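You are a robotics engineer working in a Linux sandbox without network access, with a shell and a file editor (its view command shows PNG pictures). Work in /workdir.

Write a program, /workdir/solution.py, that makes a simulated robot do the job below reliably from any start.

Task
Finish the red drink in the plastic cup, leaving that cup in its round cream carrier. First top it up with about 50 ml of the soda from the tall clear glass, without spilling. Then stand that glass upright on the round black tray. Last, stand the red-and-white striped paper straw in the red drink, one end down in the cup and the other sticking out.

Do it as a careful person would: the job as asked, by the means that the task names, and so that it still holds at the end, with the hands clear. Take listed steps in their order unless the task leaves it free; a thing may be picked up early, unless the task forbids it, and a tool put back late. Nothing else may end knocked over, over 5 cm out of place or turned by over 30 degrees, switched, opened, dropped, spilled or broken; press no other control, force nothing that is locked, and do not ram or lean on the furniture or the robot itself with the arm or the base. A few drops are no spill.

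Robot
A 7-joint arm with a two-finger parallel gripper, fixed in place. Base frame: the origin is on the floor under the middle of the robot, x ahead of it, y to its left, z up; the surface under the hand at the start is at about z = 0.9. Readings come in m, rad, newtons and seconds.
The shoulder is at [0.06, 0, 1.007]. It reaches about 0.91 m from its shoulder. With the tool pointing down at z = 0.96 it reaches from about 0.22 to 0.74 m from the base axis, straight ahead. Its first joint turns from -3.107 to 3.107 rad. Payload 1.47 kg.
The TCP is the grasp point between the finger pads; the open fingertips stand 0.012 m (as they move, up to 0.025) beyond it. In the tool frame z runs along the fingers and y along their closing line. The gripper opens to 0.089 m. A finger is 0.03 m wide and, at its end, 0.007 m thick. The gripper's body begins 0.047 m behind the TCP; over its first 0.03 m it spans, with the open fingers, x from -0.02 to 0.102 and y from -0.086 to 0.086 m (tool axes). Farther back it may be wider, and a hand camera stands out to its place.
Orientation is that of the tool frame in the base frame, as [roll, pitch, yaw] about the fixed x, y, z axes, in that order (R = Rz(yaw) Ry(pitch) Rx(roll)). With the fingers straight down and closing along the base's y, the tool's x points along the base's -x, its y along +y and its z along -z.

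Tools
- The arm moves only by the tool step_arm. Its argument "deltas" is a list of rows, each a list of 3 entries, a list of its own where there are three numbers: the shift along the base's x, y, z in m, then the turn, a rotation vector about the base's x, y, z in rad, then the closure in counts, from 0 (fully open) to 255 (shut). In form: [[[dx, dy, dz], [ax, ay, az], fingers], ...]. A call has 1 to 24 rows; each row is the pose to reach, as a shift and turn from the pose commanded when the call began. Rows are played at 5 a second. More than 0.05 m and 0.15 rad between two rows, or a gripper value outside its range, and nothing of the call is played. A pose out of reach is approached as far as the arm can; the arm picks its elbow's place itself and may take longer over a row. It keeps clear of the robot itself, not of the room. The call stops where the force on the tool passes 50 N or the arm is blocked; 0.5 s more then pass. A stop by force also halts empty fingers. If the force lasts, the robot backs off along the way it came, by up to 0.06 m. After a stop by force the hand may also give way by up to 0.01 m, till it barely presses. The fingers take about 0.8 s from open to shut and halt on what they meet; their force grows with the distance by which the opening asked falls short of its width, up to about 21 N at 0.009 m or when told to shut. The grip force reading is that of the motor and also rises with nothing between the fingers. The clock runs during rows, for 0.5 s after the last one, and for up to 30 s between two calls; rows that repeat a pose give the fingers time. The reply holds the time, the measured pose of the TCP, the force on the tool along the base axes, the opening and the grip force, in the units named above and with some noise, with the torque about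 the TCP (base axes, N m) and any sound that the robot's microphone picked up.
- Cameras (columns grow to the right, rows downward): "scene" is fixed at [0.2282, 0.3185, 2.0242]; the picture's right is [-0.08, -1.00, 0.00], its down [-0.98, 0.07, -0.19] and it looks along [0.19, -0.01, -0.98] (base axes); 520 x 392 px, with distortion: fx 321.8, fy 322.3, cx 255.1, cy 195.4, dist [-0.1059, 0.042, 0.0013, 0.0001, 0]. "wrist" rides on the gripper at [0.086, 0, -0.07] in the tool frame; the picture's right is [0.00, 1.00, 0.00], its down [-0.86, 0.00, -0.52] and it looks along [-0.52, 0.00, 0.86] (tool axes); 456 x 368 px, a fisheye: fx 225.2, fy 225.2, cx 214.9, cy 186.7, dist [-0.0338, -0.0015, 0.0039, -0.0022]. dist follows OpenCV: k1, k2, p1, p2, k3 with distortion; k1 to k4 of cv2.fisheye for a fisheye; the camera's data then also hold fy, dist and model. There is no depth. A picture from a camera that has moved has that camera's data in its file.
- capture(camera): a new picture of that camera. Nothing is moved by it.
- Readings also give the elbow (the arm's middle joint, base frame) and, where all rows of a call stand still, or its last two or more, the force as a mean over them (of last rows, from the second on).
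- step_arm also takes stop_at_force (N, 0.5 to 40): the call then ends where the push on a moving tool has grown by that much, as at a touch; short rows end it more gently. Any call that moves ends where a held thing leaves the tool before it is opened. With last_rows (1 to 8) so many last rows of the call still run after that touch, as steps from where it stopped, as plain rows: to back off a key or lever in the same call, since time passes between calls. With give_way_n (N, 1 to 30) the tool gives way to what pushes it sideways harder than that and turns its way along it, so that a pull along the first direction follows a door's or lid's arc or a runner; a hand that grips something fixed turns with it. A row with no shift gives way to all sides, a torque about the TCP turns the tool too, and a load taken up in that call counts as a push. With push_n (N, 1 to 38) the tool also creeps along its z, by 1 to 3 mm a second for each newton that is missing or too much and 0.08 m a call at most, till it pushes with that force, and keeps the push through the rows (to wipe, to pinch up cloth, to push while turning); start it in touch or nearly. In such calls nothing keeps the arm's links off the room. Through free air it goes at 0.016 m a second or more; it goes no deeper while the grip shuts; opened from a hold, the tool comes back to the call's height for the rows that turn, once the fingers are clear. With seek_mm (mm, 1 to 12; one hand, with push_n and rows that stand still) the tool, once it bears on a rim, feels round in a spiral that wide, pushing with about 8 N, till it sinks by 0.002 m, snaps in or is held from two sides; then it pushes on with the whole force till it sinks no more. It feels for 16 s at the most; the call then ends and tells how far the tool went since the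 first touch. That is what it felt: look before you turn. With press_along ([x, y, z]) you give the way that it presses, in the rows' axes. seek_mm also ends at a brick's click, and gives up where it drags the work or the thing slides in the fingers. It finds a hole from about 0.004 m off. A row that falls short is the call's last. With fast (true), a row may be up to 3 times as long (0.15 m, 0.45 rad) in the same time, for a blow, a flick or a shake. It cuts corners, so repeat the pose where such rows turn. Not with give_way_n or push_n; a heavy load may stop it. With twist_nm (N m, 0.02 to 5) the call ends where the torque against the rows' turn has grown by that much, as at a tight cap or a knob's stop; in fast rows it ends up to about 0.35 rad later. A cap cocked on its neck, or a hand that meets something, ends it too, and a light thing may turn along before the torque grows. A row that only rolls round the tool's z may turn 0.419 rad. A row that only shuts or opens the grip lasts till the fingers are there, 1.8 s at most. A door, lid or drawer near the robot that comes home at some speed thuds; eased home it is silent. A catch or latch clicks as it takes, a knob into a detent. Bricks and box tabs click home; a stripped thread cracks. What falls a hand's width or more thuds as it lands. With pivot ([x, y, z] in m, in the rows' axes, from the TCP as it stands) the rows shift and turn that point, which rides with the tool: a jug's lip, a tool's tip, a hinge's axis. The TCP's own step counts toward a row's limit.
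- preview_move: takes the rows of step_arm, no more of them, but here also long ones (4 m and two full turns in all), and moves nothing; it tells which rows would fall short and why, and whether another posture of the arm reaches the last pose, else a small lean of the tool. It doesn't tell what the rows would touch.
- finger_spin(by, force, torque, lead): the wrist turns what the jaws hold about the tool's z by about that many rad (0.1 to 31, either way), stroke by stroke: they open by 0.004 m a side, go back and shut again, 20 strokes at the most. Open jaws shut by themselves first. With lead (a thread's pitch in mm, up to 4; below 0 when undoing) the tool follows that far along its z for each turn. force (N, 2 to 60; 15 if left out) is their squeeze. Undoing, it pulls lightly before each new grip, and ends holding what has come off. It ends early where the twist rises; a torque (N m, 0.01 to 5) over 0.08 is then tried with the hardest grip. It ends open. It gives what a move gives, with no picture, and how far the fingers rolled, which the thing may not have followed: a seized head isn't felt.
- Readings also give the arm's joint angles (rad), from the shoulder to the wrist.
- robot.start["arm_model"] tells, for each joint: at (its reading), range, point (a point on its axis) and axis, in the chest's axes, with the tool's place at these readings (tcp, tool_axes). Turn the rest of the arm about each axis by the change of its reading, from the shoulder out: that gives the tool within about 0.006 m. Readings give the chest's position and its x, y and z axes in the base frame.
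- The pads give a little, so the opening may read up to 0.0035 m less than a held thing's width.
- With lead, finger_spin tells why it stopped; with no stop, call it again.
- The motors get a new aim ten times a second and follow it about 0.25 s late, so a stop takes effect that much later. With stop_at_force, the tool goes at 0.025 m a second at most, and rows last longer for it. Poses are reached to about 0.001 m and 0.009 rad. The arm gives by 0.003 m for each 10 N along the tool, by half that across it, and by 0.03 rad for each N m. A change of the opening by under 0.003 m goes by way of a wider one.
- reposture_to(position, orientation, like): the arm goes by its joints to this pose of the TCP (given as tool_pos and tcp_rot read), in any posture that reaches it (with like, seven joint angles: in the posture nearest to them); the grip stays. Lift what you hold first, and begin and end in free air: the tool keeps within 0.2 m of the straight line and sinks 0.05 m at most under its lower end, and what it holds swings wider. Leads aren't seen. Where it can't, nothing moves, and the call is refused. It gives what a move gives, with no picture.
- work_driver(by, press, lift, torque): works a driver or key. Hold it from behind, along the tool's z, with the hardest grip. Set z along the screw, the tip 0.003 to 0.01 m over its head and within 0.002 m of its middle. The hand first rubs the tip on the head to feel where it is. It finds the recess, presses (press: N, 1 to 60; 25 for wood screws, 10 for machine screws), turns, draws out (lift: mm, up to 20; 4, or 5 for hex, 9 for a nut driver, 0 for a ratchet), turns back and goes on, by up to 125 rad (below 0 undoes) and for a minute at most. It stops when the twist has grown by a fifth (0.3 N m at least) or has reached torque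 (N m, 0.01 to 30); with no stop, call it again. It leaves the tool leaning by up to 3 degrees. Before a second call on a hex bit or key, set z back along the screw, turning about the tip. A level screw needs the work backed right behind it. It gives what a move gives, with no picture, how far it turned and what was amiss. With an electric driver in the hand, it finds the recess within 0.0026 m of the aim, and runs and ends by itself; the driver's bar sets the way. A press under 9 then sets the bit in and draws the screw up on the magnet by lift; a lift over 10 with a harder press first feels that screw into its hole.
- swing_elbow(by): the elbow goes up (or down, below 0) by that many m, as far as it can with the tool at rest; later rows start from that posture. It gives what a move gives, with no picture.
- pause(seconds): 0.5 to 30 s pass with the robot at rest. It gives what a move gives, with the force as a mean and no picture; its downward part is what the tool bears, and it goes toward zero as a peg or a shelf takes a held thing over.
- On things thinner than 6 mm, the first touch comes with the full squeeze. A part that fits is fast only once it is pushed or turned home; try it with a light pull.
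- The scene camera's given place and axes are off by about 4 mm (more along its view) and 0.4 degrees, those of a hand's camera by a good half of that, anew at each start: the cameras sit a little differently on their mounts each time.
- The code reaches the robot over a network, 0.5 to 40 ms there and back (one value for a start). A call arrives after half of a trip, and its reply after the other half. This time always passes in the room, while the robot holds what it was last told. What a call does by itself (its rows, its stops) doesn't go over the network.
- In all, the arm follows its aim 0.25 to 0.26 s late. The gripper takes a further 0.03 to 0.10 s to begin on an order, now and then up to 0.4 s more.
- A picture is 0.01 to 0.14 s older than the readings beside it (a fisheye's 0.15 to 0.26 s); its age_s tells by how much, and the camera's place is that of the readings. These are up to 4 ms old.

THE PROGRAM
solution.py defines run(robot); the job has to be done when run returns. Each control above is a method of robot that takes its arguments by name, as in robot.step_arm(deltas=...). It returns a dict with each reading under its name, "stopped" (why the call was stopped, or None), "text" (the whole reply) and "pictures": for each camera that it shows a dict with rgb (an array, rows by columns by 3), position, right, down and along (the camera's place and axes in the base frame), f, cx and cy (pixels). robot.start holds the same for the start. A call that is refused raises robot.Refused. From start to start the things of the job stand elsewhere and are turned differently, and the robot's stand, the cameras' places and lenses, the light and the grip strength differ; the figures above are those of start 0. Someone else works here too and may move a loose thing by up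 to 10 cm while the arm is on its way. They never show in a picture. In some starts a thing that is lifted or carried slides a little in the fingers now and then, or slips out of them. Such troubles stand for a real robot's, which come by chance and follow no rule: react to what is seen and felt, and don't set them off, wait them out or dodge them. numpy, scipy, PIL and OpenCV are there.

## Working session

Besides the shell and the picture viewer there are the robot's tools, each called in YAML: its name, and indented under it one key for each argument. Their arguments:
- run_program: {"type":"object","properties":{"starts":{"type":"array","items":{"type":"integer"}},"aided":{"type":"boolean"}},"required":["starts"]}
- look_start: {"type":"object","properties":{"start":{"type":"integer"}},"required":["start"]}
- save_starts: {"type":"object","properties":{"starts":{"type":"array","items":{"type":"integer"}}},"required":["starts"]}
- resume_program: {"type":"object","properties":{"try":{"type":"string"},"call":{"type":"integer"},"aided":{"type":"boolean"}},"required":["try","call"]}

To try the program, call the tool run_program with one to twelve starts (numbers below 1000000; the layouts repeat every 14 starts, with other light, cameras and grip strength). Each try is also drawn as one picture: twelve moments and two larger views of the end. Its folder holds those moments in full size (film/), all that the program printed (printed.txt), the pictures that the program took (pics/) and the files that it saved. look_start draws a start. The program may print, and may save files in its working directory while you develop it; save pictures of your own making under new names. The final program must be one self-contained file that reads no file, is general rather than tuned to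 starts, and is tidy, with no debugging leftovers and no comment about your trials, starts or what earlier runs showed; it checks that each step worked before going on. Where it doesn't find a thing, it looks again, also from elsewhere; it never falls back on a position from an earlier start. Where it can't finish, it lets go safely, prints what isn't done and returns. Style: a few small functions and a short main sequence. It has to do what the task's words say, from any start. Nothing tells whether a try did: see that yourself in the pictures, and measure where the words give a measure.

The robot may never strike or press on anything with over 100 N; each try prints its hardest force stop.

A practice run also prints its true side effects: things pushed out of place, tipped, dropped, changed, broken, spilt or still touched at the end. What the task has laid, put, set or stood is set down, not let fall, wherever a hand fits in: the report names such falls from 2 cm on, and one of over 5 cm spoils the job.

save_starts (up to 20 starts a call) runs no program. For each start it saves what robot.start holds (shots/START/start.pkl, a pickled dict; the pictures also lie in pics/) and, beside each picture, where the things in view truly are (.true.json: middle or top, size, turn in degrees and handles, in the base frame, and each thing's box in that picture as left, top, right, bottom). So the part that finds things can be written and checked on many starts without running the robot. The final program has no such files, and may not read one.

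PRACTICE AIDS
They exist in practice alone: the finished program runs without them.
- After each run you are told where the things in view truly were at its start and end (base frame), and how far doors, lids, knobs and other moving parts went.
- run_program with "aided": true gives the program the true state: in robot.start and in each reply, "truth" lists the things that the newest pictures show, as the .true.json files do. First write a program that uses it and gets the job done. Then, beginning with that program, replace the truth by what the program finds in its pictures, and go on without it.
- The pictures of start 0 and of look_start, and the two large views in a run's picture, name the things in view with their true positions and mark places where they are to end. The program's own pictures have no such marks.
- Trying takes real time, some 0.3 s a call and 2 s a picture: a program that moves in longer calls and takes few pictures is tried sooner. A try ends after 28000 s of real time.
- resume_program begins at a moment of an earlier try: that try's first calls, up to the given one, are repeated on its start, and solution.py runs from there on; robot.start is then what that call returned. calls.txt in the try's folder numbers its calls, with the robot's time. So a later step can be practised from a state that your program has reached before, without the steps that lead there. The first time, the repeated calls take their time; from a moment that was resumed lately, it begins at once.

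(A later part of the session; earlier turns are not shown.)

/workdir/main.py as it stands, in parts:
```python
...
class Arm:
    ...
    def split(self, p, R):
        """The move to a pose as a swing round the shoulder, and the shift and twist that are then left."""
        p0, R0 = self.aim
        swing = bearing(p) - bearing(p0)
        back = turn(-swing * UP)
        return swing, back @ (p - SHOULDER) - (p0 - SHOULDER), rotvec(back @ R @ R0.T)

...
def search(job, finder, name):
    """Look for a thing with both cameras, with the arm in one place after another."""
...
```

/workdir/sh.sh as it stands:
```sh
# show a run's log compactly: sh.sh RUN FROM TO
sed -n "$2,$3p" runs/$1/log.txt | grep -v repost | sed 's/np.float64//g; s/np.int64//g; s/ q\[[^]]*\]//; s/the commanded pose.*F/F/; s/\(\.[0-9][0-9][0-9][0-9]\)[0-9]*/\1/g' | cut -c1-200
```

```bash
cd /workdir && ./sh.sh 016_start1 1 110
```

```text
 look#2 1.1 attempt/survey scene p[0.1626, 0.3564, 1.2439] w0.0891 glass[0.585, 0.463, 0.975]t0 straw[0.241, 0.356, 0.903]t0
    find_cup -> [0.703 0.205 0.   ] 
    find_tray -> [0.352 0.666 0.   ] 
    find_glass -> [0.578 0.463 0.   ] 
    find_straw -> [0.231 0.357 2.662] 
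 look#6 9.5 _run/look_closely wrist p[0.6835, 0.1593, 1.1707] w0.0891 glass[0.585, 0.463, 0.975]t0 straw[0.241, 0.356, 0.903]t0
    find_cup -> [0.709 0.203 0.   ] 
 look#9 15.4 take_glass/look_closely wrist p[0.5796, 0.4137, 1.1713] w0.0891 glass[0.585, 0.463, 0.975]t0 straw[0.241, 0.356, 0.903]t0
    find_glass -> [0.585 0.462 0.   ] 
 look#14 22.5 take_glass/glass_stands wrist p[0.5901, 0.3089, 1.0426] w0.0891 glass[0.585, 0.463, 0.975]t0 straw[0.241, 0.356, 0.903]t0
    rim 0.66
 look#17 24.8 take_glass/glass_stands wrist p[0.5886, 0.3388, 1.0308] w0.0891 glass[0.585, 0.463, 0.975]t0 straw[0.241, 0.356, 0.903]t0
    rim 0.77
 look#20 27.1 take_glass/glass_stands wrist p[0.586, 0.3681, 1.0187] w0.0891 glass[0.585, 0.463, 0.975]t0 straw[0.241, 0.356, 0.903]t0
    rim 0.81
 look#23 29.4 take_glass/glass_stands wrist p[0.587, 0.3966, 1.0082] w0.0891 glass[0.585, 0.463, 0.975]t0 straw[0.241, 0.356, 0.903]t0
    rim 0.88
 look#26 31.7 take_glass/glass_stands wrist p[0.5859, 0.4217, 0.9966] w0.0891 glass[0.585, 0.463, 0.975]t0 straw[0.241, 0.356, 0.903]t0
    rim 0.92
 look#30 36.3 glass_to_tray/take_glass wrist p[0.585, 0.4591, 0.9823] w0.0618 glass[0.585, 0.463, 0.975]t0 straw[0.241, 0.356, 0.903]t0
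    fit_rim -> [ 0.003  0.    -0.003 -0.015] sc 0.36
 look#33 39.3 take_glass/update wrist p[0.5847, 0.4588, 1.0171] w0.0618 glass[0.585, 0.462, 1.01]t0 straw[0.241, 0.356, 0.903]t0
    fit_rim -> [ 0.002  0.    -0.003 -0.01 ] sc 0.36
    weigh 1 4.060
 look#36 43.2 attempt/glass_to_tray scene p[0.5847, 0.4588, 1.0171] w0.0618 glass[0.585, 0.462, 1.01]t0 straw[0.241, 0.356, 0.903]t0
    find_tray -> [0.352 0.666 0.   ] 
 look#39 46.5 carry_glass/update wrist p[0.5366, 0.5178, 1.0168] w0.0618 glass[0.536, 0.521, 1.009]t0 straw[0.241, 0.356, 0.903]t0
    fit_rim -> [ 0.002  0.    -0.004 -0.001] sc 0.38
 !play 48.7 carry_glass/rise None F [2.1 1.4 1.5] p [0.5374, 0.5175, 1.0436] w 0.0618
 !play 50.4 glass_to_tray/carry_glass None F [ 3.3 -2.4  4.1] p [0.4858, 0.5707, 1.0441] w 0.0618
 look#43 51.5 carry_glass/update wrist p[0.4858, 0.5708, 1.0441] w0.0618 glass[0.487, 0.571, 0.976]t3 straw[0.241, 0.356, 0.903]t0
    fit_rim -> [ 0.     0.    -0.059  0.1  ] sc 0.17
 look#47 56.9 carry_glass/update wrist p[0.4212, 0.6239, 1.0976] w0.0618 glass[0.42, 0.628, 1.03]t1 straw[0.241, 0.356, 0.903]t0
    fit_rim -> [ 0.005  0.    -0.005 -0.084] sc 0.27
 look#50 60.0 carry_glass/update wrist p[0.3526, 0.6628, 1.0966] w0.0618 glass[0.351, 0.666, 1.029]t1 straw[0.241, 0.356, 0.903]t0
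    fit_rim -> [ 0.001  0.    -0.002  0.005] sc 0.29
 look#52 61.5 attempt/glass_to_tray scene p[0.3526, 0.6628, 1.0966] w0.0618 glass[0.351, 0.666, 1.029]t1 straw[0.241, 0.356, 0.903]t0
    find_tray -> [0.316 0.698 0.   ] 
 look#55 64.6 carry_glass/update wrist p[0.3173, 0.6956, 1.0987] w0.0618 glass[0.315, 0.699, 1.026]t2 straw[0.241, 0.356, 0.903]t0
    fit_rim -> [-0.004  0.004  0.002  0.123] sc 0.18
 look#57 65.9 attempt/glass_to_tray scene p[0.3174, 0.6956, 1.0987] w0.0618 glass[0.315, 0.699, 1.026]t2 straw[0.241, 0.356, 0.903]t0
    find_tray -> None 
 look#60 68.6 carry_glass/update wrist p[0.313, 0.7025, 1.0986] w0.0618 glass[0.306, 0.715, 1.027]t10 straw[0.241, 0.356, 0.903]t0
    fit_rim -> [-0.003 -0.006  0.005  0.083] sc 0.18
 !play 72.0 glass_to_tray/set_glass_down None F [ 1.6 -0.8  3.3] p [0.3091, 0.7105, 1.0536] w 0.0618
 !play 73.4 set_glass_down/touch_down stopped in row 5: the force on the tool changed by as much as was asked; F [-0.6  0.7  0.2] p [0.3093, 0.7104, 1.0535] w 0.0618
 look#66 79.2 set_glass_down/glass_stands wrist p[0.3507, 0.638, 1.0863] w0.0887 glass[0.29, 0.746, 0.979]t0 straw[0.241, 0.356, 0.903]t0
    rim 0.04
 look#69 82.1 set_glass_down/glass_stands wrist p[0.3512, 0.6389, 1.1767] w0.0887 glass[0.29, 0.746, 0.979]t0 straw[0.241, 0.356, 0.903]t0
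    rim 0.07
glass_to_tray: the glass is not seen upright on the tray
 look#75 88.2 take_glass/look_closely wrist p[0.3292, 0.6507, 1.1695] w0.0887 glass[0.29, 0.746, 0.979]t0 straw[0.241, 0.356, 0.903]t0
    find_glass -> None 
 look#79 93.0 look_closely/search scene p[0.4312, -0.2545, 1.2499] w0.0887 glass[0.29, 0.746, 0.979]t0 straw[0.241, 0.356, 0.903]t0
    find_glass -> None 
 look#81 96.0 look_closely/search wrist p[0.4312, -0.2545, 1.2499] w0.0887 glass[0.29, 0.746, 0.979]t0 straw[0.241, 0.356, 0.903]t0
    find_glass -> [ 0.746 -0.089  0.   ] 
 look#85 101.3 take_glass/look_closely wrist p[0.709, -0.1234, 1.1696] w0.0887 glass[0.29, 0.746, 0.979]t0 straw[0.241, 0.356, 0.903]t0
    find_glass -> None 
 look#89 105.3 look_closely/search scene p[0.4049, 0.2899, 1.2503] w0.0887 glass[0.29, 0.746, 0.979]t0 straw[0.241, 0.356, 0.903]t0
    find_glass -> None 
 look#91 108.2 look_closely/search wrist p[0.4049, 0.2899, 1.2506] w0.0887 glass[0.29, 0.746, 0.979]t0 straw[0.241, 0.356, 0.903]t0
    find_glass -> None 
 look#95 115.4 look_closely/search scene p[0.5102, -0.0016, 1.25] w0.0887 glass[0.29, 0.746, 0.979]t0 straw[0.241, 0.356, 0.903]t0
    find_glass -> None 
 look#97 118.4 look_closely/search wrist p[0.5103, -0.0016, 1.25] w0.0887 glass[0.29, 0.746, 0.979]t0 straw[0.241, 0.356, 0.903]t0
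    find_glass -> None 
 look#101 125.6 look_closely/search scene p[0.2624, 0.4013, 1.25] w0.0887 glass[0.29, 0.746, 0.979]t0 straw[0.241, 0.356, 0.903]t0
    find_glass -> None 
 look#103 128.8 look_closely/search wrist p[0.2624, 0.4013, 1.25] w0.0887 glass[0.29, 0.746, 0.979]t0 straw[0.241, 0.356, 0.903]t0
    find_glass -> None 
 look#107 135.0 look_closely/search scene p[0.4903, -0.1317, 1.2502] w0.0887 glass[0.29, 0.746, 0.979]t0 straw[0.241, 0.356, 0.903]t0
    find_glass -> None 
 look#109 137.5 look_closely/search wrist p[0.4903, -0.1317, 1.2502] w0.0887 glass[0.29, 0.746, 0.979]t0 straw[0.241, 0.356, 0.903]t0
    find_glass -> None 
 look#113 142.8 look_closely/search scene p[0.4831, 0.1542, 1.2491] w0.0887 glass[0.29, 0.746, 0.979]t0 straw[0.241, 0.356, 0.903]t0
    find_glass -> None 
 look#115 146.0 look_closely/search wrist p[0.4831, 0.1541, 1.2491] w0.0887 glass[0.29, 0.746, 0.979]t0 straw[0.241, 0.356, 0.903]t0
    find_glass -> [ 0.894 -0.048  0.   ] 
 look#119 152.7 take_glass/look_closely wrist p[0.8477, -0.0637, 1.1705] w0.0887 glass[0.29, 0.746, 0.979]t0 straw[0.241, 0.356, 0.903]t0
    find_glass -> None 
 look#123 158.0 look_closely/search scene p[0.4317, -0.2549, 1.2508] w0.0887 glass[0.29, 0.746, 0.979]t0 straw[0.241, 0.356, 0.903]t0
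    find_glass -> None 
 look#125 161.1 look_closely/search wrist p[0.4317, -0.2549, 1.2508] w0.0887 glass[0.29, 0.746, 0.979]t0 straw[0.241, 0.356, 0.903]t0
    find_glass -> [ 0.746 -0.089  0.   ] 
 look#129 166.8 take_glass/look_closely wrist p[0.7087, -0.1222, 1.1701] w0.0887 glass[0.29, 0.746, 0.979]t0 straw[0.241, 0.356, 0.903]t0
    find_glass -> None 
 look#133 170.9 look_closely/search scene p[0.4047, 0.2906, 1.2501] w0.0887 glass[0.29, 0.746, 0.979]t0 straw[0.241, 0.356, 0.903]t0
    find_glass -> None 
 look#135 173.6 look_closely/search wrist p[0.4047, 0.2906, 1.2501] w0.0887 glass[0.29, 0.746, 0.979]t0 straw[0.241, 0.356, 0.903]t0
    find_glass -> None 
 look#139 180.2 look_closely/search scene p[0.5103, -0.0015, 1.2501] w0.0887 glass[0.29, 0.746, 0.979]t0 straw[0.241, 0.356, 0.903]t0
    find_glass -> None 
 look#141 183.1 look_closely/search wrist p[0.5103, -0.0015, 1.2501] w0.0887 glass[0.29, 0.746, 0.979]t0 straw[0.241, 0.356, 0.903]t0
    find_glass -> None 
```

View /workdir/runs/016_start1/film.png

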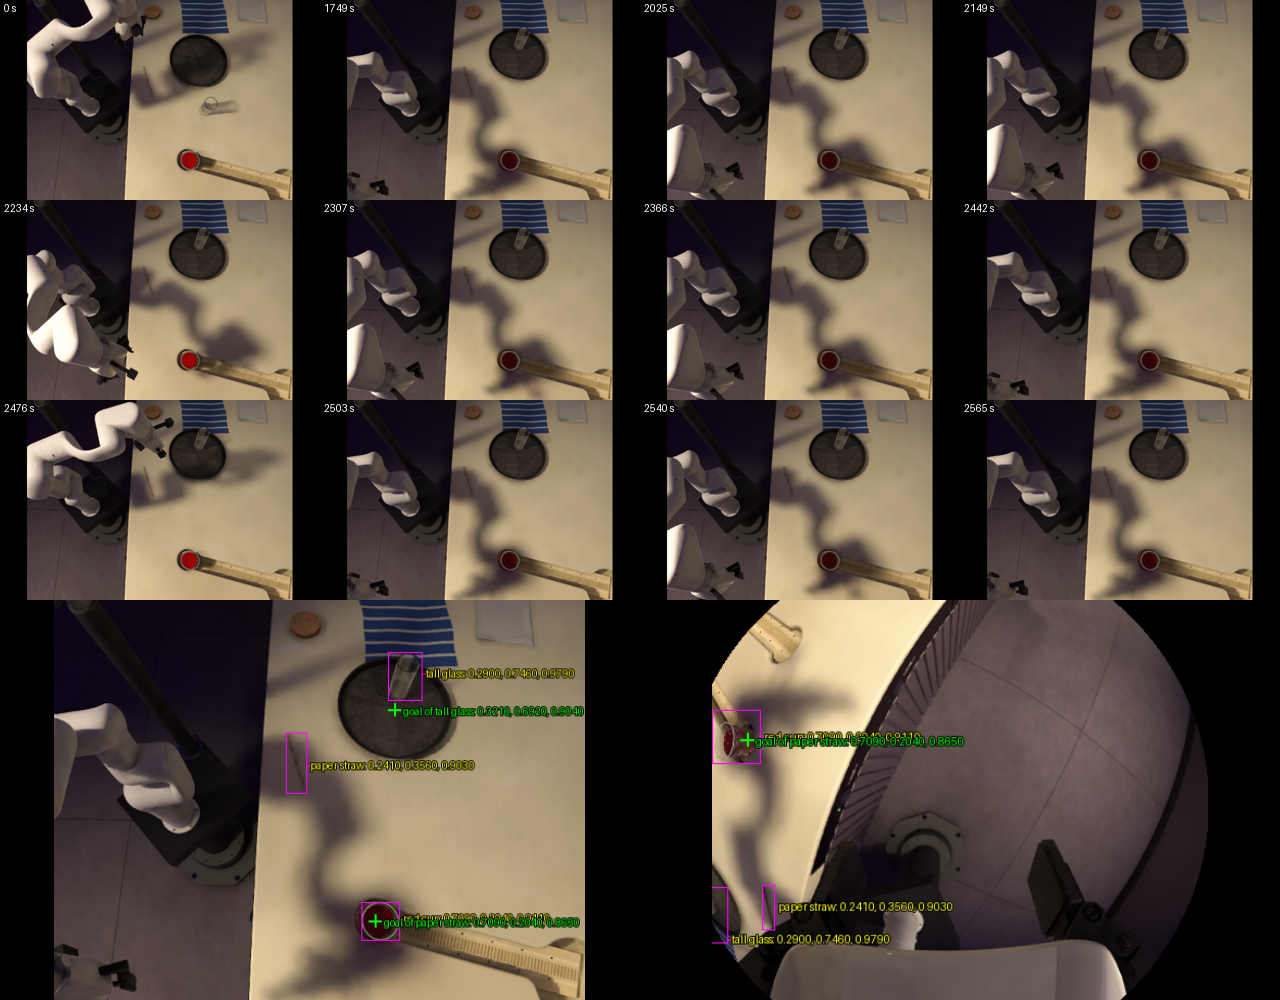

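```bash
cd /workdir && cat pk.py mont.py ds.py; ls runs/016_start1/pics | head -50; python pk.py 016_start1 'look#(39|43|47|60|66|69|75|79) '
```

```text
"""pk.py RUN pattern [n] -> picture files of looks whose log line matches"""
import sys,ds,re
print(*[l['f'] for l in ds.looks('runs/'+sys.argv[1]) if re.search(sys.argv[2],l['line'])][:int(sys.argv[3]) if len(sys.argv)>3 else 99])
import sys,cv2,numpy as np
out,cols,scale=sys.argv[1],int(sys.argv[2]),float(sys.argv[3])
ims=[cv2.imread(f) for f in sys.argv[4:]]
w,h=int(456*scale),int(368*scale)
ims=[cv2.resize(i,(w,h),interpolation=cv2.INTER_CUBIC) for i in ims]
for i,f in zip(ims,sys.argv[4:]): cv2.putText(i,f.split('/')[-1][:-4],(3,14),0,0.45,(0,255,255),1)
while len(ims)%cols: ims.append(ims[0]*0)
cv2.imwrite(out,np.vstack([np.hstack(ims[i:i+cols]) for i in range(0,len(ims),cols)]))
"""dev: iterate over the looks of a run: (who, View, picture path, log line, following lines)"""
import glob,json,re,cv2,numpy as np
import main as M
MNT=np.array([[0,1,0],[-0.8562,0,-0.5166],[-0.5166,0,0.8562]])
def view(f):
    d=json.load(open(f[:-4]+'.json')); d['rgb']=cv2.imread(f)[...,::-1]; return M.View(d)
def tool(v):
    R=v.axes.T@MNT; u,_,w=np.linalg.svd(R); R=u@w
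    return v.position-R@[0.086,0,-0.07],R
def looks(run):
    pics=sorted(f for f in glob.glob(run+'/pics/*.png') if '/000_' not in f)
    L=open(run+'/log.txt').read().split('\n'); k=0
    for i,l in enumerate(L):
        if l.startswith(' look#'):
            m=re.search(r'(glass|straw)\[(.*?)\]t(\d+)',l)
            nxt=[]
            for x in L[i+1:]:
                if not x.startswith('    '): break
                nxt.append(x)
            yield dict(who=l.split()[2],f=pics[k],line=l,next=nxt,truth=np.array(eval('['+m[2]+']')) if m else None,tilt=int(m[3]) if m else None,
                       p=np.array(eval(re.search(r' p(\[.*?\])',l)[1])))
            k+=1
000_scene.json
000_scene.png
000_wrist.json
000_wrist.png
002_scene.json
002_scene.png
007_wrist.json
007_wrist.png
011_wrist.json
011_wrist.png
017_wrist.json
017_wrist.png
020_wrist.json
020_wrist.png
024_wrist.json
024_wrist.png
027_wrist.json
027_wrist.png
030_wrist.json
030_wrist.png
035_wrist.json
035_wrist.png
039_wrist.json
039_wrist.png
042_scene.json
042_scene.png
045_wrist.json
045_wrist.png
050_wrist.json
050_wrist.png
055_wrist.json
055_wrist.png
059_wrist.json
059_wrist.png
061_scene.json
061_scene.png
064_wrist.json
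064_wrist.png
066_scene.json
066_scene.png
069_wrist.json
069_wrist.png
077_wrist.json
077_wrist.png
080_wrist.json
080_wrist.png
087_wrist.json
087_wrist.png
092_scene.json
092_scene.png
runs/016_start1/pics/045_wrist.png runs/016_start1/pics/050_wrist.png runs/016_start1/pics/055_wrist.png runs/016_start1/pics/069_wrist.png runs/016_start1/pics/077_wrist.png runs/016_start1/pics/080_wrist.png runs/016_start1/pics/087_wrist.png runs/016_start1/pics/092_scene.png
```

```bash
cd /workdir && for r in runs/014_* runs/015_* runs/016_*; do echo -n "$r: "; grep -B1 'fit_rim' $r/log.txt | grep -v '^--' | paste - - | python3 -c "
import sys,re
out=[]
for l in sys.stdin:
    m=re.search(r'look#\d+ ([\d.]+) (\S+).*fit_rim -> \[([^\]]*)\] sc ([\d.]+)',l)
    if not m: 
        if 'None' in l: out.append('NONE')
        continue
    v=[float(x) for x in m.group(3).split()]
    if abs(v[2])>0.007 or abs(v[3])>0.06: out.append('%s@%s dz%.3f a%.2f s%s'%(m.group(2).split('/')[0],m.group(1),v[2],v[3],m.group(4)))
print('; '.join(out))"; done
```

```text
runs/014_start0: carry_glass@51.5 dz-0.010 a-0.08 s0.43; carry_glass@593.9 dz-0.012 a-0.07 s0.36
runs/014_start1: 
runs/014_start10: take_glass@42.8 dz-0.035 a-0.01 s0.40; carry_glass@847.6 dz-0.018 a-0.09 s0.39
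runs/014_start11: carry_glass@608.7 dz-0.011 a-0.07 s0.38
runs/014_start12: 
runs/014_start13: 
runs/014_start2: 
runs/014_start3: 
runs/014_start4: 
runs/014_start7: take_glass@42.6 dz-0.038 a-0.03 s0.38; carry_glass@48.3 dz-0.008 a-0.02 s0.39; carry_glass@101.2 dz-0.036 a-0.02 s0.40; carry_glass@840.8 dz-0.011 a-0.06 s0.36
runs/014_start8: update@179.5 dz-0.005 a-0.06 s0.40
runs/014_start9: take_glass@47.8 dz-0.025 a-0.03 s0.40; carry_glass@718.2 dz-0.012 a-0.09 s0.35
runs/015_start0: 
runs/015_start10: 
runs/015_start11: 
runs/015_start13: 
runs/015_start2: carry_glass@63.5 dz0.001 a-0.09 s0.32
runs/015_start3: 
runs/015_start4: 
runs/015_start7: 
runs/015_start8: carry_glass@64.1 dz-0.005 a-0.07 s0.34
runs/015_start9: carry_glass@59.1 dz-0.010 a-0.12 s0.36
runs/016_start0: carry_glass@46.7 dz-0.039 a0.02 s0.39
runs/016_start1: carry_glass@51.5 dz-0.059 a0.10 s0.17; carry_glass@56.9 dz-0.005 a-0.08 s0.27; carry_glass@64.6 dz0.002 a0.12 s0.18; carry_glass@68.6 dz0.005 a0.08 s0.18
runs/016_start12: 
runs/016_start2: 
runs/016_start5: 
runs/016_start6: 
```

```bash
cd /workdir && python mont.py /tmp/m.png 4 0.9 $(python pk.py 016_start1 'look#(39|43|47|60|66|69|75|79) '); grep -n -A12 'look#3[0-9] ' runs/016_start0/log.txt | cut -c1-190 | head -40; grep '!play' runs/014_start*/log.txt runs/015_*/log.txt | grep -i 'glass\|top_up\|run' | grep -v touch_down | cut -c1-200 | head -40
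```

```text
23: look#30 36.5 glass_to_tray/take_glass wrist p[0.5489, 0.4325, 0.9812] q[ 0.3  0.4  0.2  1.8  1.6  1.1 -2.3] w0.0613 glass[0.549, 0.437, 0.975]t1 straw[0.443, 0.25, 0.903]t0
24-    fit_rim -> [ 0.002 -0.003 -0.003 -0.015] sc 0.40
25: look#33 39.5 take_glass/update wrist p[0.5482, 0.4314, 1.0161] q[ 0.3  0.4  0.2  1.8  1.6  1.1 -2.2] w0.0613 glass[0.548, 0.437, 1.01]t1 straw[0.443, 0.25, 0.903]t0
26-    fit_rim -> [ 0.002 -0.003 -0.003 -0.015] sc 0.40
27-    weigh 1 4.040
28: look#36 43.3 attempt/glass_to_tray scene p[0.5482, 0.4314, 1.0162] q[ 0.3  0.4  0.2  1.8  1.6  1.1 -2.2] w0.0613 glass[0.548, 0.437, 1.01]t1 straw[0.443, 0.25, 0.903]t0
29-    find_tray -> [0.228 0.618 0.   ] 
30- !play 45.7 glass_to_tray/carry_glass None F [ 0.8 -0.3  3.5] p [0.4793, 0.4949, 1.0187] w 0.0615
31: look#39 46.7 carry_glass/update wrist p[0.4794, 0.4948, 1.0187] q[ 0.4  0.4  0.2  1.9  1.6  1.1 -2.2] w0.0615 glass[0.481, 0.493, 0.976]t3 straw[0.443, 0.25, 0.903]t0
32-    fit_rim -> [-0.001 -0.002 -0.039  0.018] sc 0.39
33- look#43 52.4 carry_glass/update wrist p[0.4024, 0.548, 1.0774] q[ 0.5  0.3  0.3  1.8  1.5  1.1 -2.1] w0.0615 glass[0.403, 0.547, 1.035]t3 straw[0.443, 0.25, 0.903]t0
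34-    fit_rim -> [ 0.002 -0.002 -0.003 -0.014] sc 0.40
35- look#46 56.1 carry_glass/update wrist p[0.3171, 0.5905, 1.0785] q[ 0.5  0.3  0.4  1.8  1.5  1.  -2.1] w0.0615 glass[0.318, 0.59, 1.037]t2 straw[0.443, 0.25, 0.903]t0
36-    fit_rim -> [ 0.002 -0.002 -0.003 -0.011] sc 0.37
37- look#49 59.7 carry_glass/update wrist p[0.2276, 0.6195, 1.077] q[ 0.6  0.3  0.5  1.9  1.5  1.  -2.1] w0.0615 glass[0.228, 0.619, 1.035]t2 straw[0.443, 0.25, 0.903]t0
38-    fit_rim -> [ 0.002 -0.002 -0.003 -0.014] sc 0.39
39- look#51 61.2 attempt/glass_to_tray scene p[0.2276, 0.6195, 1.077] q[ 0.6  0.3  0.5  1.9  1.5  1.  -2.1] w0.0615 glass[0.228, 0.619, 1.035]t2 straw[0.443, 0.25, 0.903]t0
40-    find_tray -> [0.228 0.618 0.   ] 
41- look#53 62.8 carry_glass/update wrist p[0.2276, 0.6195, 1.077] q[ 0.6  0.3  0.5  1.9  1.5  1.  -2.1] w0.0615 glass[0.228, 0.619, 1.035]t2 straw[0.443, 0.25, 0.903]t0
42-    fit_rim -> [ 0.002 -0.002 -0.003 -0.021] sc 0.39
43- !play 69.8 set_glass_down/touch_down stopped in row 19: the force on the tool changed by as much as was asked; the commanded pose now lies on the row's line, as far along as the tool got
runs/014_start0/log.txt: !play 39.4 take_glass/grip None F [-2.1 -0.4  0.6] p [0.5483, 0.4311, 0.9817] w 0.0612
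runs/014_start11/log.txt: !play 663.7 straw_to_cup/take_straw stopped in row 7: the held thing left the tool; the commanded pose is now the measured one F [ 0.4  0.4 -1. ] p [0.3179, 0.2535, 0.9648] w
runs/014_start11/log.txt: !play 712.7 straw_to_cup/take_straw stopped in row 7: the held thing left the tool; the commanded pose is now the measured one F [ 0.   0.4 -0.2] p [0.312, 0.2549, 0.9653] w 
runs/014_start11/log.txt: !play 761.5 let_go/rise stopped in row 1: the held thing left the tool; the commanded pose is now the measured one F [-0.8 -0.9  0.7] p [0.3093, 0.2554, 0.9666] w 0.0
runs/014_start12/log.txt: !play 38.5 take_glass/grip None F [ 1.7 -1.2  2.8] p [0.4242, 0.2501, 0.9832] w 0.062
runs/014_start4/log.txt: !play 41.8 take_glass/grip None F [-0.5 -0.4  3.3] p [0.4473, -0.0964, 0.9823] w 0.0617
runs/014_start7/log.txt: !play 41.6 top_up/take_glass None F [-0.3 -0.3  3.2] p [0.5944, 0.2127, 1.0186] w 0.0618
runs/014_start7/log.txt: !play 100.1 top_up/carry_glass None F [-0.6  1.8  2.3] p [0.6436, 0.1551, 1.0178] w 0.0629
runs/014_start7/log.txt: !play 933.0 straw_to_cup/carry_straw stopped in row 2: the held thing left the tool; the commanded pose is now the measured one F [-0.4  0.4  0.5] p [0.5161, 0.2164, 1.0186] w
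runs/014_start7/log.txt: !play 989.3 straw_to_cup/carry_straw stopped in row 9: the held thing left the tool; the commanded pose is now the measured one F [-0.4 -0.2  0.2] p [0.5973, 0.121, 1.0184] w 
runs/014_start9/log.txt: !play 43.9 take_glass/grip None F [ 0.7 -0.9  2.8] p [0.4616, 0.3854, 0.982] w 0.0615
runs/014_start9/log.txt: !play 802.1 straw_to_cup/take_straw stopped in row 7: the held thing left the tool; the commanded pose is now the measured one F [1.3 0.  0.2] p [0.2652, 0.2627, 0.9661] w 0.0
runs/015_start0/log.txt: !play 168.2 straw_stands/fly it fell short F [ 0.   0.3 -0.5] p [0.7096, 0.1163, 1.1017] w 0.0886
runs/015_start0/log.txt: !play 182.5 straw_stands/fly it fell short F [-0.1 -0.2 -0.5] p [0.7134, 0.1192, 1.0999] w 0.0886
runs/015_start0/log.txt: !play 195.5 straw_stands/fly it fell short F [ 0.9 -0.1  0.3] p [0.7098, 0.1184, 1.1033] w 0.0886
runs/015_start0/log.txt: !play 209.0 straw_stands/fly it fell short F [-0.4 -0.4 -0.7] p [0.7071, 0.1148, 1.11] w 0.0886
runs/015_start0/log.txt: !play 222.6 straw_stands/fly it fell short F [ 0.3 -0.6 -0.9] p [0.7108, 0.1189, 1.1031] w 0.0886
runs/015_start0/log.txt: !play 236.4 straw_stands/fly it fell short F [-1.2  0.2 -0.5] p [0.7107, 0.1168, 1.103] w 0.0886
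runs/015_start0/log.txt: !play 251.9 _regrasp/grip None F [-0.7  0.1  2.3] p [0.6546, 0.1768, 0.9997] w 0.0057
runs/015_start0/log.txt: !play 289.6 _regrasp/grip None F [ 0.9 -0.2  2.9] p [0.6566, 0.1768, 0.9996] w 0.0054
runs/015_start0/log.txt: !play 439.8 straw_stands/fly it fell short F [-0.8 -0.5  0.6] p [0.7083, 0.1168, 1.1027] w 0.0883
runs/015_start0/log.txt: !play 453.5 straw_stands/fly it fell short F [ 0.1 -0.2 -0.1] p [0.7078, 0.1169, 1.1085] w 0.0883
runs/015_start0/log.txt: !play 467.6 straw_stands/fly it fell short F [0.  0.9 0.1] p [0.7132, 0.1164, 1.0991] w 0.0883
runs/015_start0/log.txt: !play 481.0 straw_stands/fly it fell short F [-0.1 -0.6  1.5] p [0.7109, 0.1164, 1.1028] w 0.0883
runs/015_start0/log.txt: !play 494.8 straw_stands/fly it fell short F [-0.3  0.   0.1] p [0.7095, 0.1156, 1.1046] w 0.0883
runs/015_start0/log.txt: !play 508.5 straw_stands/fly it fell short F [ 0.3  0.8 -0.3] p [0.7066, 0.1166, 1.1108] w 0.0883
runs/015_start0/log.txt: !play 563.1 _regrasp/grip None F [-0.7  0.3  2.3] p [0.654, 0.1795, 0.9992] w 0.0056
runs/015_start0/log.txt: !play 636.4 straw_stands/fly it fell short F [ 0.2 -0.1  0.3] p [0.7082, 0.1168, 1.1041] w 0.0887
runs/015_start0/log.txt: !play 649.9 straw_stands/fly it fell short F [ 0.8  0.  -0.2] p [0.7053, 0.1151, 1.1128] w 0.0887
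runs/015_start0/log.txt: !play 663.6 straw_stands/fly it fell short F [-0.2  0.6 -0.1] p [0.7126, 0.1165, 1.0982] w 0.0887
runs/015_start0/log.txt: !play 677.5 straw_stands/fly it fell short F [-1.   0.1 -0.2] p [0.7114, 0.1175, 1.099] w 0.0887
runs/015_start0/log.txt: !play 769.4 straw_stands/fly it fell short F [-0.7  0.5 -0.4] p [0.7097, 0.1153, 1.1039] w 0.0887
runs/015_start0/log.txt: !play 782.8 straw_stands/fly it fell short F [-0.2 -0.3  0.5] p [0.7128, 0.118, 1.0978] w 0.0887
runs/015_start10/log.txt: !play 588.5 _run/carry_straw stopped in row 7: the held thing left the tool; the commanded pose is now the measured one F [ 0.  -0.4  0.3] p [0.5987, -0.2601, 1.0177] w 0.0
runs/015_start10/log.txt: !play 781.0 _regrasp/grip None F [-0.1  0.9  3. ] p [0.4946, -0.4242, 0.9982] w 0.0055
runs/015_start10/log.txt: !play 838.5 _run/carry_straw it fell short F [-0.7  0.8 -0.4] p [0.6397, -0.3435, 1.0187] w 0.0057
runs/015_start11/log.txt: !play 44.0 take_glass/grip None F [ 1.3 -1.3  2.1] p [0.6612, 0.3797, 0.9813] w 0.0616
runs/015_start11/log.txt: !play 148.2 straw_to_cup/bring_straw stopped in row 10: the held thing left the tool; the commanded pose is now the measured one F [-0.3 -0.3  0.2] p [0.5665, 0.2012, 1.141] 
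runs/015_start11/log.txt: !play 341.8 _regrasp/grip None F [0.1 0.6 2.1] p [0.6504, 0.1119, 0.9972] w 0.006
runs/015_start11/log.txt: !play 354.2 _run stopped in row 9: the held thing left the tool; the commanded pose is now the measured one F [-0.3  1.  -0.3] p [0.5174, 0.2395, 1.1143] w 0.0002
```

View /tmp/m.png

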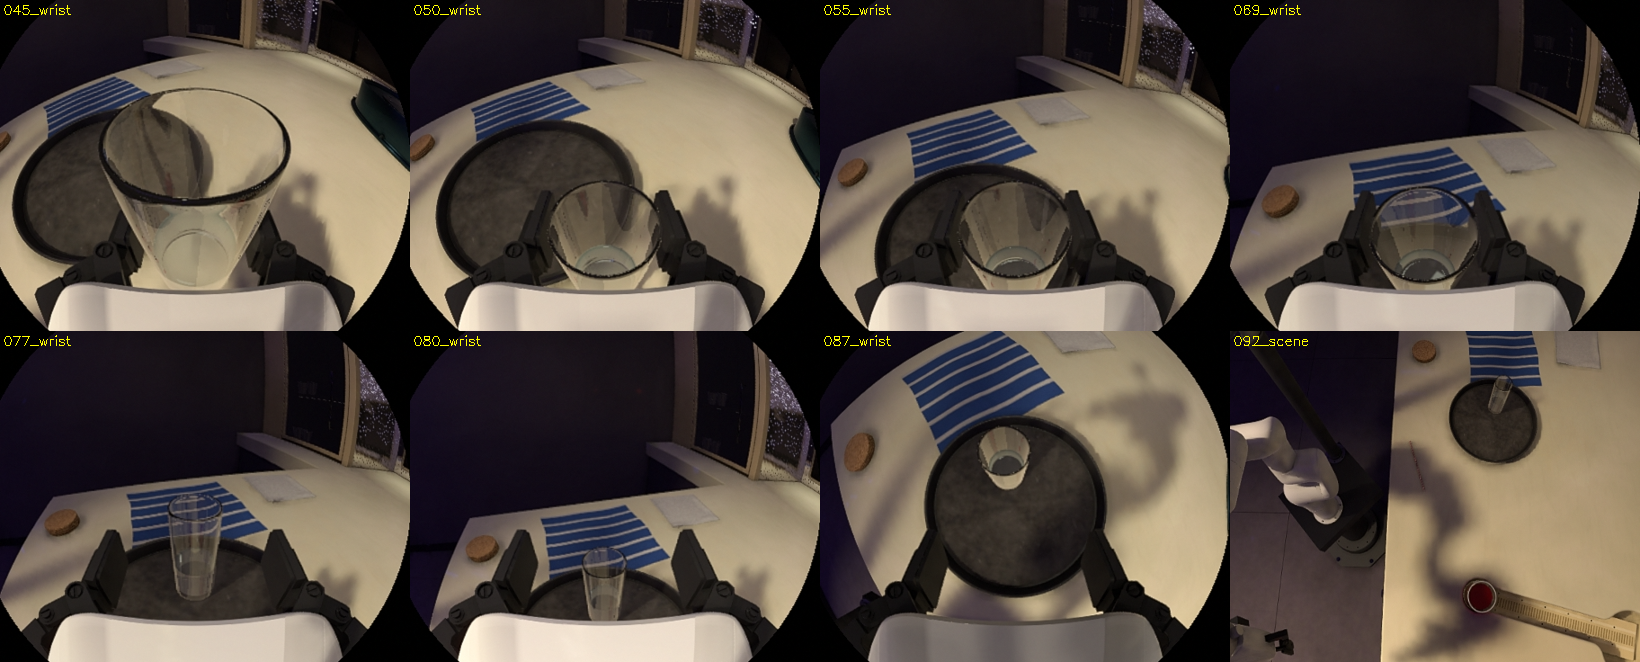

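```bash
cd /workdir && n=$(grep -n '^forced' runs/016_start5/log.txt | cut -d: -f1); ./sh.sh 016_start5 $n $((n+34)); echo; n=$(grep -n '^forced' runs/016_start6/log.txt | cut -d: -f1); ./sh.sh 016_start6 $n $((n+100)) | sed 's/glass\[[^]]*\]t0//'
```

```text
forced rim 0.12 -> [ 0.591 -0.353  0.951] [0.552 0.658 0.513] n 0
 look#133 221.3 straw_to_cup/look_closely wrist p[0.4968, -0.4154, 1.1694] w0.0889 glass[0.376, 0.23, 0.979]t0 straw[0.591, -0.353, 0.951]t36
    find_cup -> [ 0.545 -0.408  0.   ] 
 look#139 227.8 straw_to_cup/straw_stands wrist p[0.4595, -0.4392, 1.0817] w0.0889 glass[0.376, 0.23, 0.979]t0 straw[0.591, -0.353, 0.951]t36
    stripes -> ((1227), (0.2040), (0.006)) 
 look#144 233.0 hover_over_straw/look_closely wrist p[0.5808, -0.3259, 1.1708] w0.0889 glass[0.376, 0.23, 0.979]t0 straw[0.591, -0.353, 0.951]t36
    find_straw -> None 
 look#148 237.5 look_closely/search scene p[0.4315, -0.2542, 1.25] w0.0889 glass[0.376, 0.23, 0.979]t0 straw[0.591, -0.353, 0.951]t36
    find_straw -> None 
 look#150 241.1 look_closely/search wrist p[0.4315, -0.2542, 1.25] w0.0889 glass[0.376, 0.23, 0.979]t0 straw[0.591, -0.353, 0.951]t36
    find_straw -> None 
 look#154 248.6 look_closely/search scene p[0.4051, 0.2903, 1.25] w0.0889 glass[0.376, 0.23, 0.979]t0 straw[0.591, -0.353, 0.951]t36
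    find_straw -> None 
 look#156 252.0 look_closely/search wrist p[0.4051, 0.2903, 1.25] w0.0889 glass[0.376, 0.23, 0.979]t0 straw[0.591, -0.353, 0.951]t36
    find_straw -> None 
 look#160 259.5 look_closely/search scene p[0.5094, -0.0009, 1.2493] w0.0889 glass[0.376, 0.23, 0.979]t0 straw[0.591, -0.353, 0.951]t36
    find_straw -> None 
 look#162 263.1 look_closely/search wrist p[0.5094, -0.0009, 1.2493] w0.0889 glass[0.376, 0.23, 0.979]t0 straw[0.591, -0.353, 0.951]t36
    find_straw -> [ 0.627 -0.319  1.116] 
 look#166 269.4 hover_over_straw/look_closely wrist p[0.5797, -0.3366, 1.1703] w0.0889 glass[0.376, 0.23, 0.979]t0 straw[0.591, -0.353, 0.951]t36
    find_straw -> None 
 look#170 275.3 look_closely/search scene p[0.2642, 0.4009, 1.2502] w0.0889 glass[0.376, 0.23, 0.979]t0 straw[0.591, -0.353, 0.951]t36
    find_straw -> None 
 look#172 279.0 look_closely/search wrist p[0.2642, 0.4009, 1.2502] w0.0889 glass[0.376, 0.23, 0.979]t0 straw[0.591, -0.353, 0.951]t36
    find_straw -> [ 0.371 -0.046  2.957] 
 look#176 286.3 hover_over_straw/look_closely wrist p[0.3552, -0.0933, 1.1698] w0.0889 glass[0.376, 0.23, 0.979]t0 straw[0.591, -0.353, 0.951]t36
    find_straw -> None 

forced rim 0.74 -> [0.671 0.1   0.95 ] [-0.864  0.015  0.503] n 0
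 look#132 217.8 straw_to_cup/look_closely wrist p[0.7155, 0.0566, 1.1696] w0.0889  straw[0.671, 0.1, 0.95]t37
    find_cup -> [0.743 0.098 0.   ] 
 look#138 225.6 straw_to_cup/straw_stands wrist p[0.6998, 0.0149, 1.0803] w0.0889  straw[0.671, 0.1, 0.95]t37
    stripes -> ((786), (0.2477), (0.016)) 
 look#143 230.8 hover_over_straw/look_closely wrist p[0.5902, 0.0573, 1.1694] w0.0889  straw[0.671, 0.1, 0.95]t37
    find_straw -> [ 0.606  0.105 -0.043] 
    plan_pinch -> ((-0.0430), (0.0)) 
 look#149 240.8 take_straw/hover_over_straw wrist p[0.6648, 0.1021, 0.9654] w0.0296  straw[0.671, 0.1, 0.95]t37
    stripes -> ((1586), (0.2003), (0.0845)) 
    fit_straw -> ((-0.0009), (0.4974), (0.0845)) 
 !play 242.9 take_straw/hover_over_straw None F [-2.6 -0.5  1.3] p [0.7078, 0.1011, 0.9667] w 0.03
 look#152 243.9 take_straw/hover_over_straw wrist p[0.7078, 0.1007, 0.9648] w0.03  straw[0.671, 0.103, 0.95]t39
    stripes -> ((0), (0.0647), (-0.1)) 
    fit_straw -> None 
straw_to_cup: the straw has been moved
 look#159 254.7 straw_to_cup/look_closely wrist p[0.7169, 0.0553, 1.1701] w0.0888  straw[0.624, 0.099, 0.938]t30
    find_cup -> [0.741 0.1   0.   ] 
 look#165 261.2 straw_to_cup/straw_stands wrist p[0.6982, 0.0172, 1.0805] w0.0884  straw[0.624, 0.099, 0.938]t30
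    stripes -> ((1250), (0.3207), (0.07)) 
 look#170 266.5 hover_over_straw/look_closely wrist p[0.582, 0.0607, 1.1696] w0.0885  straw[0.624, 0.099, 0.938]t30
    find_straw -> [ 0.601  0.101 -0.   ] 
    plan_pinch -> ((-0.0003), (0.0)) 
 look#176 276.5 take_straw/hover_over_straw wrist p[0.6593, 0.1013, 0.9658] w0.03  straw[0.624, 0.099, 0.938]t30
    stripes -> ((1142), (0.1898), (0.0365)) 
    fit_straw -> ((0.0050), (0.0261), (0.0365)) 
 !play 287.2 take_straw/touch_down stopped in row 19: the force on the tool changed by as much as was asked; F [-0.8  0.3  0.3] p [0.6562, 0.0959, 0.9249] w 0.03
 look#184 292.4 take_straw/check_pinch wrist p[0.6568, 0.0963, 0.9656] w0.0015  straw[0.624, 0.097, 0.977]t30
    stripes -> ((1060), (0.1187), (-0.0459)) 
    fit_straw -> ((-0.0019), (-0.0523), (-0.0459)) 
straw_to_cup: the straw is not in the fingers
 look#191 302.9 straw_to_cup/look_closely wrist p[0.7149, 0.0577, 1.1701] w0.0888  straw[0.628, 0.097, 0.939]t21
    find_cup -> [0.742 0.1   0.   ] 
 look#197 309.1 straw_to_cup/straw_stands wrist p[0.6992, 0.0168, 1.0801] w0.0888  straw[0.628, 0.097, 0.939]t21
    stripes -> ((299), (0.2523), (0.067)) 
 look#202 314.4 hover_over_straw/look_closely wrist p[0.6311, 0.053, 1.1698] w0.0888  straw[0.628, 0.097, 0.939]t21
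    find_straw -> [ 0.605  0.1   -0.012] 
 look#205 317.7 hover_over_straw/look_closely wrist p[0.58, 0.0564, 1.1708] w0.0888  straw[0.628, 0.097, 0.939]t21
    find_straw -> [ 0.599  0.1   -0.011] 
    plan_pinch -> ((-0.0113), (0.0)) 
 look#211 327.6 take_straw/hover_over_straw wrist p[0.6564, 0.0992, 0.9641] w0.0303  straw[0.628, 0.097, 0.939]t21
    stripes -> ((1114), (0.2057), (0.0450)) 
    fit_straw -> ((0.0020), (0.0), (0.0450)) 
 !play 338.2 take_straw/touch_down stopped in row 18: the force on the tool changed by as much as was asked; F [-0.6  0.2  1. ] p [0.6624, 0.0968, 0.925] w 0.0303
 look#219 343.2 take_straw/check_pinch wrist p[0.6623, 0.097, 0.9658] w0.0  straw[0.624, 0.098, 0.973]t35
    stripes -> ((964), (0.0927), (-0.1)) 
    fit_straw -> None 
straw_to_cup: the straw is not in the fingers
 look#226 354.0 straw_to_cup/look_closely wrist p[0.7155, 0.0572, 1.1703] w0.089  straw[0.63, 0.099, 0.939]t112
    find_cup -> [0.742 0.099 0.   ] 
 look#232 360.5 straw_to_cup/straw_stands wrist p[0.6985, 0.016, 1.0803] w0.089  straw[0.63, 0.099, 0.939]t112
    stripes -> ((791), (0.2488), (0.019)) 
 look#237 365.6 hover_over_straw/look_closely wrist p[0.6369, 0.054, 1.1701] w0.089  straw[0.63, 0.099, 0.939]t112
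    find_straw -> [0.603 0.102 0.015] 
 look#240 369.1 hover_over_straw/look_closely wrist p[0.5795, 0.0583, 1.1702] w0.089  straw[0.63, 0.099, 0.939]t112
    find_straw -> [0.599 0.101 0.012] 
    plan_pinch -> ((0.0119), (0.0)) 
 look#246 379.0 take_straw/hover_over_straw wrist p[0.6578, 0.1015, 0.965] w0.03  straw[0.63, 0.099, 0.939]t112
    stripes -> ((1043), (0.1767), (0.0450)) 
    fit_straw -> ((0.0060), (-0.0785), (0.0450)) 
 !play 389.6 take_straw/touch_down stopped in row 17: the force on the tool changed by as much as was asked; F [0.1 0.1 0.6] p [0.6631, 0.0961, 0.9252] w 0.03
 !play 393.1 straw_to_cup/take_straw stopped in row 4: the held thing left the tool; F [-0.9 -0.3 -0.6] p [0.6627, 0.0961, 0.9371] w 0.0001
straw_to_cup: the arm stopped: stopped in row 4: the held thing left the tool; the commanded pose is now the measured one
 look#259 403.9 straw_to_cup/look_closely wrist p[0.716, 0.0568, 1.1703] w0.0887  straw[0.626, 0.097, 0.938]t112
    find_cup -> [0.742 0.1   0.   ] 
 look#265 410.4 straw_to_cup/straw_stands wrist p[0.6978, 0.016, 1.0805] w0.0887  straw[0.626, 0.097, 0.938]t112
    stripes -> ((4194), (0.2438), (0.044)) 
 look#270 415.6 hover_over_straw/look_closely wrist p[0.6369, 0.053, 1.17] w0.0887  straw[0.626, 0.097, 0.938]t112
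    find_straw -> [0.603 0.1   0.003] 
 look#273 419.0 hover_over_straw/look_closely wrist p[0.5783, 0.0572, 1.1697] w0.0887  straw[0.626, 0.097, 0.938]t112
    find_straw -> [ 0.601  0.1   -0.001] 
    plan_pinch -> ((-0.0011), (0.0)) 
 look#279 428.7 take_straw/hover_over_straw wrist p[0.6591, 0.0999, 0.9656] w0.0301  straw[0.626, 0.097, 0.938]t112
    stripes -> ((1142), (0.1908), (0.0380)) 
    fit_straw -> ((0.0050), (0.0261), (0.0380)) 
 !play 439.4 take_straw/touch_down stopped in row 19: the force on the tool changed by as much as was asked; F [0.  0.3 0.8] p [0.6566, 0.0944, 0.9249] w 0.0301
 look#287 444.4 take_straw/check_pinch wrist p[0.6562, 0.0949, 0.9654] w0.0013  straw[0.626, 0.096, 0.978]t112
    stripes -> ((1086), (0.1260), (-0.0484)) 
    fit_straw -> ((-0.0009), (-0.0261), (-0.0484)) 
straw_to_cup: the straw is not in the fingers
```

```bash
cd /workdir && grep -h -A1 'straw_stands' runs/016_start*/log.txt | grep -v '^--' | grep -v '!play' | sed 's/np.float64//g; s/np.int64//g; s/ q\[[^]]*\]//;s/glass\[[^]]*\]t0//; s/\(\.[0-9][0-9][0-9]\)[0-9]*/\1/g' | grep -A1 'look#' | grep -v '^--' | paste - - | cut -c1-180; grep -h '!play' runs/016_start*/log.txt | grep -i 'short' | cut -c1-160
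```

```text
 look#95 133.1 straw_to_cup/straw_stands wrist p[0.692, 0.115, 1.079] w0.088  straw[0.395, 0.313, 0.903]t113	    stripes -> ((1783), (0.314), (0.071)) 
 look#132 191.7 straw_to_cup/straw_stands wrist p[0.693, 0.114, 1.081] w0.088  straw[0.405, 0.3, 0.903]t113	    stripes -> ((455), (0.244), (0.045)) 
 look#167 244.4 straw_to_cup/straw_stands wrist p[0.693, 0.115, 1.080] w0.088  straw[0.407, 0.298, 0.903]t113	    stripes -> ((3285), (0.241), (0.027)) 
 look#205 302.4 straw_to_cup/straw_stands wrist p[0.692, 0.114, 1.079] w0.088  straw[0.462, 0.289, 0.903]t113	    stripes -> ((332), (0.244), (0.057)) 
 look#250 383.4 straw_to_cup/straw_stands wrist p[0.691, 0.113, 1.080] w0.089  straw[0.682, 0.199, 0.948]t120	    stripes -> ((1701), (0.620), (0.071)) 
 look#276 433.6 straw_to_cup/straw_stands wrist p[0.691, 0.113, 1.080] w0.089  straw[0.517, 0.327, 0.903]t113	    stripes -> ((451), (0.229), (0.039)) 
 look#309 483.6 straw_to_cup/straw_stands wrist p[0.692, 0.115, 1.079] w0.088  straw[0.518, 0.327, 0.903]t113	    stripes -> ((343), (0.243), (0.071)) 
 look#342 535.8 straw_to_cup/straw_stands wrist p[0.692, 0.115, 1.080] w0.088  straw[0.52, 0.33, 0.903]t113	    stripes -> ((1775), (0.312), (0.071)) 
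 look#388 615.1 straw_to_cup/straw_stands wrist p[0.691, 0.113, 1.078] w0.088  straw[0.682, 0.199, 0.948]t120	    stripes -> ((2170), (0.627), (0.071)) 
 look#111 172.0 straw_to_cup/straw_stands wrist p[0.678, 0.048, 1.079] w0.088  straw[0.683, 0.134, 0.948]t82	    stripes -> ((1690), (0.628), (0.071)) 
 look#145 239.0 straw_to_cup/straw_stands wrist p[0.678, 0.048, 1.08] w0.089  straw[0.53, 0.303, 0.903]t23	    stripes -> ((340), (0.230), (0.06)) 
 look#188 315.2 straw_to_cup/straw_stands wrist p[0.679, 0.05, 1.080] w0.088  straw[0.682, 0.135, 0.948]t82	    stripes -> ((1690), (0.629), (0.071)) 
 look#221 372.7 straw_to_cup/straw_stands wrist p[0.678, 0.048, 1.078] w0.088  straw[0.687, 0.212, 0.947]t35	    stripes -> ((3243), (0.272), (0.069)) 
 look#275 467.3 straw_to_cup/straw_stands wrist p[0.678, 0.048, 1.079] w0.088  straw[0.533, 0.303, 0.903]t23	    stripes -> ((4193), (0.289), (0.068)) 
 look#318 542.8 straw_to_cup/straw_stands wrist p[0.678, 0.050, 1.079] w0.088  straw[0.682, 0.134, 0.948]t81	    stripes -> ((1210), (0.621), (0.071)) 
 look#106 169.0 straw_to_cup/straw_stands wrist p[0.655, 0.081, 1.080] w0.088  straw[0.647, 0.168, 0.948]t92	    stripes -> ((2646), (0.596), (0.071)) 
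 look#138 226.9 straw_to_cup/straw_stands wrist p[0.656, 0.081, 1.079] w0.088  straw[0.621, 0.244, 0.944]t32	    stripes -> ((4212), (0.210), (0.02)) 
 look#179 296.9 straw_to_cup/straw_stands wrist p[0.656, 0.082, 1.079] w0.088  straw[0.522, 0.316, 0.903]t23	    stripes -> ((3256), (0.251), (0.071)) 
 look#220 370.9 straw_to_cup/straw_stands wrist p[0.653, 0.082, 1.079] w0.088  straw[0.647, 0.167, 0.947]t104	    stripes -> ((1698), (0.598), (0.071)) 
 look#254 427.5 straw_to_cup/straw_stands wrist p[0.654, 0.079, 1.078] w0.088  straw[0.593, 0.208, 0.944]t30	    stripes -> ((817), (0.221), (0.02)) 
 look#295 498.6 straw_to_cup/straw_stands wrist p[0.654, 0.083, 1.080] w0.089  straw[0.521, 0.316, 0.903]t23	    stripes -> ((3732), (0.252), (0.071)) 
 look#336 574.3 straw_to_cup/straw_stands wrist p[0.655, 0.082, 1.080] w0.089  straw[0.647, 0.171, 0.948]t103	    stripes -> ((1690), (0.598), (0.071)) 
 look#106 169.2 straw_to_cup/straw_stands wrist p[0.461, -0.438, 1.079] w0.088  straw[0.529, -0.387, 0.948]t78	    stripes -> ((1615), (0.610), (0.071)) 
 look#139 227.8 straw_to_cup/straw_stands wrist p[0.459, -0.439, 1.081] w0.088  straw[0.591, -0.353, 0.951]t36	    stripes -> ((1227), (0.204), (0.006)) 
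 look#204 326.0 straw_to_cup/straw_stands wrist p[0.459, -0.440, 1.080] w0.088  straw[0.591, -0.353, 0.951]t36	    stripes -> ((256), (0.313), (0.071)) 
 look#275 436.1 straw_to_cup/straw_stands wrist p[0.459, -0.439, 1.079] w0.088  straw[0.591, -0.353, 0.951]t36	    stripes -> ((253), (0.217), (0.022)) 
 look#334 522.7 straw_to_cup/straw_stands wrist p[0.459, -0.439, 1.078] w0.088  straw[0.591, -0.353, 0.951]t36	    stripes -> ((748), (0.228), (0.068)) 
 look#393 613.6 straw_to_cup/straw_stands wrist p[0.459, -0.440, 1.079] w0.088  straw[0.591, -0.353, 0.951]t36	    stripes -> ((4125), (0.214), (0.061)) 
 look#464 719.6 straw_to_cup/straw_stands wrist p[0.459, -0.44, 1.080] w0.088  straw[0.591, -0.353, 0.951]t36	    stripes -> ((732), (0.203), (0.05)) 
 look#104 164.7 straw_to_cup/straw_stands wrist p[0.698, 0.015, 1.080] w0.089  straw[0.718, 0.103, 0.947]t75	    stripes -> ((1674), (0.614), (0.071)) 
 look#138 225.6 straw_to_cup/straw_stands wrist p[0.699, 0.014, 1.080] w0.088  straw[0.671, 0.1, 0.95]t37	    stripes -> ((786), (0.247), (0.016)) 
 look#165 261.2 straw_to_cup/straw_stands wrist p[0.698, 0.017, 1.080] w0.088  straw[0.624, 0.099, 0.938]t30	    stripes -> ((1250), (0.320), (0.07)) 
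 look#197 309.1 straw_to_cup/straw_stands wrist p[0.699, 0.016, 1.080] w0.088  straw[0.628, 0.097, 0.939]t21	    stripes -> ((299), (0.252), (0.067)) 
 look#232 360.5 straw_to_cup/straw_stands wrist p[0.698, 0.016, 1.080] w0.089  straw[0.63, 0.099, 0.939]t112	    stripes -> ((791), (0.248), (0.019)) 
 look#265 410.4 straw_to_cup/straw_stands wrist p[0.697, 0.016, 1.080] w0.088  straw[0.626, 0.097, 0.938]t112	    stripes -> ((4194), (0.243), (0.044)) 
 look#300 461.7 straw_to_cup/straw_stands wrist p[0.698, 0.016, 1.079] w0.088  straw[0.634, 0.093, 0.94]t150	    stripes -> ((2752), (0.252), (0.071)) 
 !play 205.9 _run/carry_straw it fell short F [ 0.   0.  -0.3] p [0.6702, 0.2782, 1.0181] w 0.0056
```

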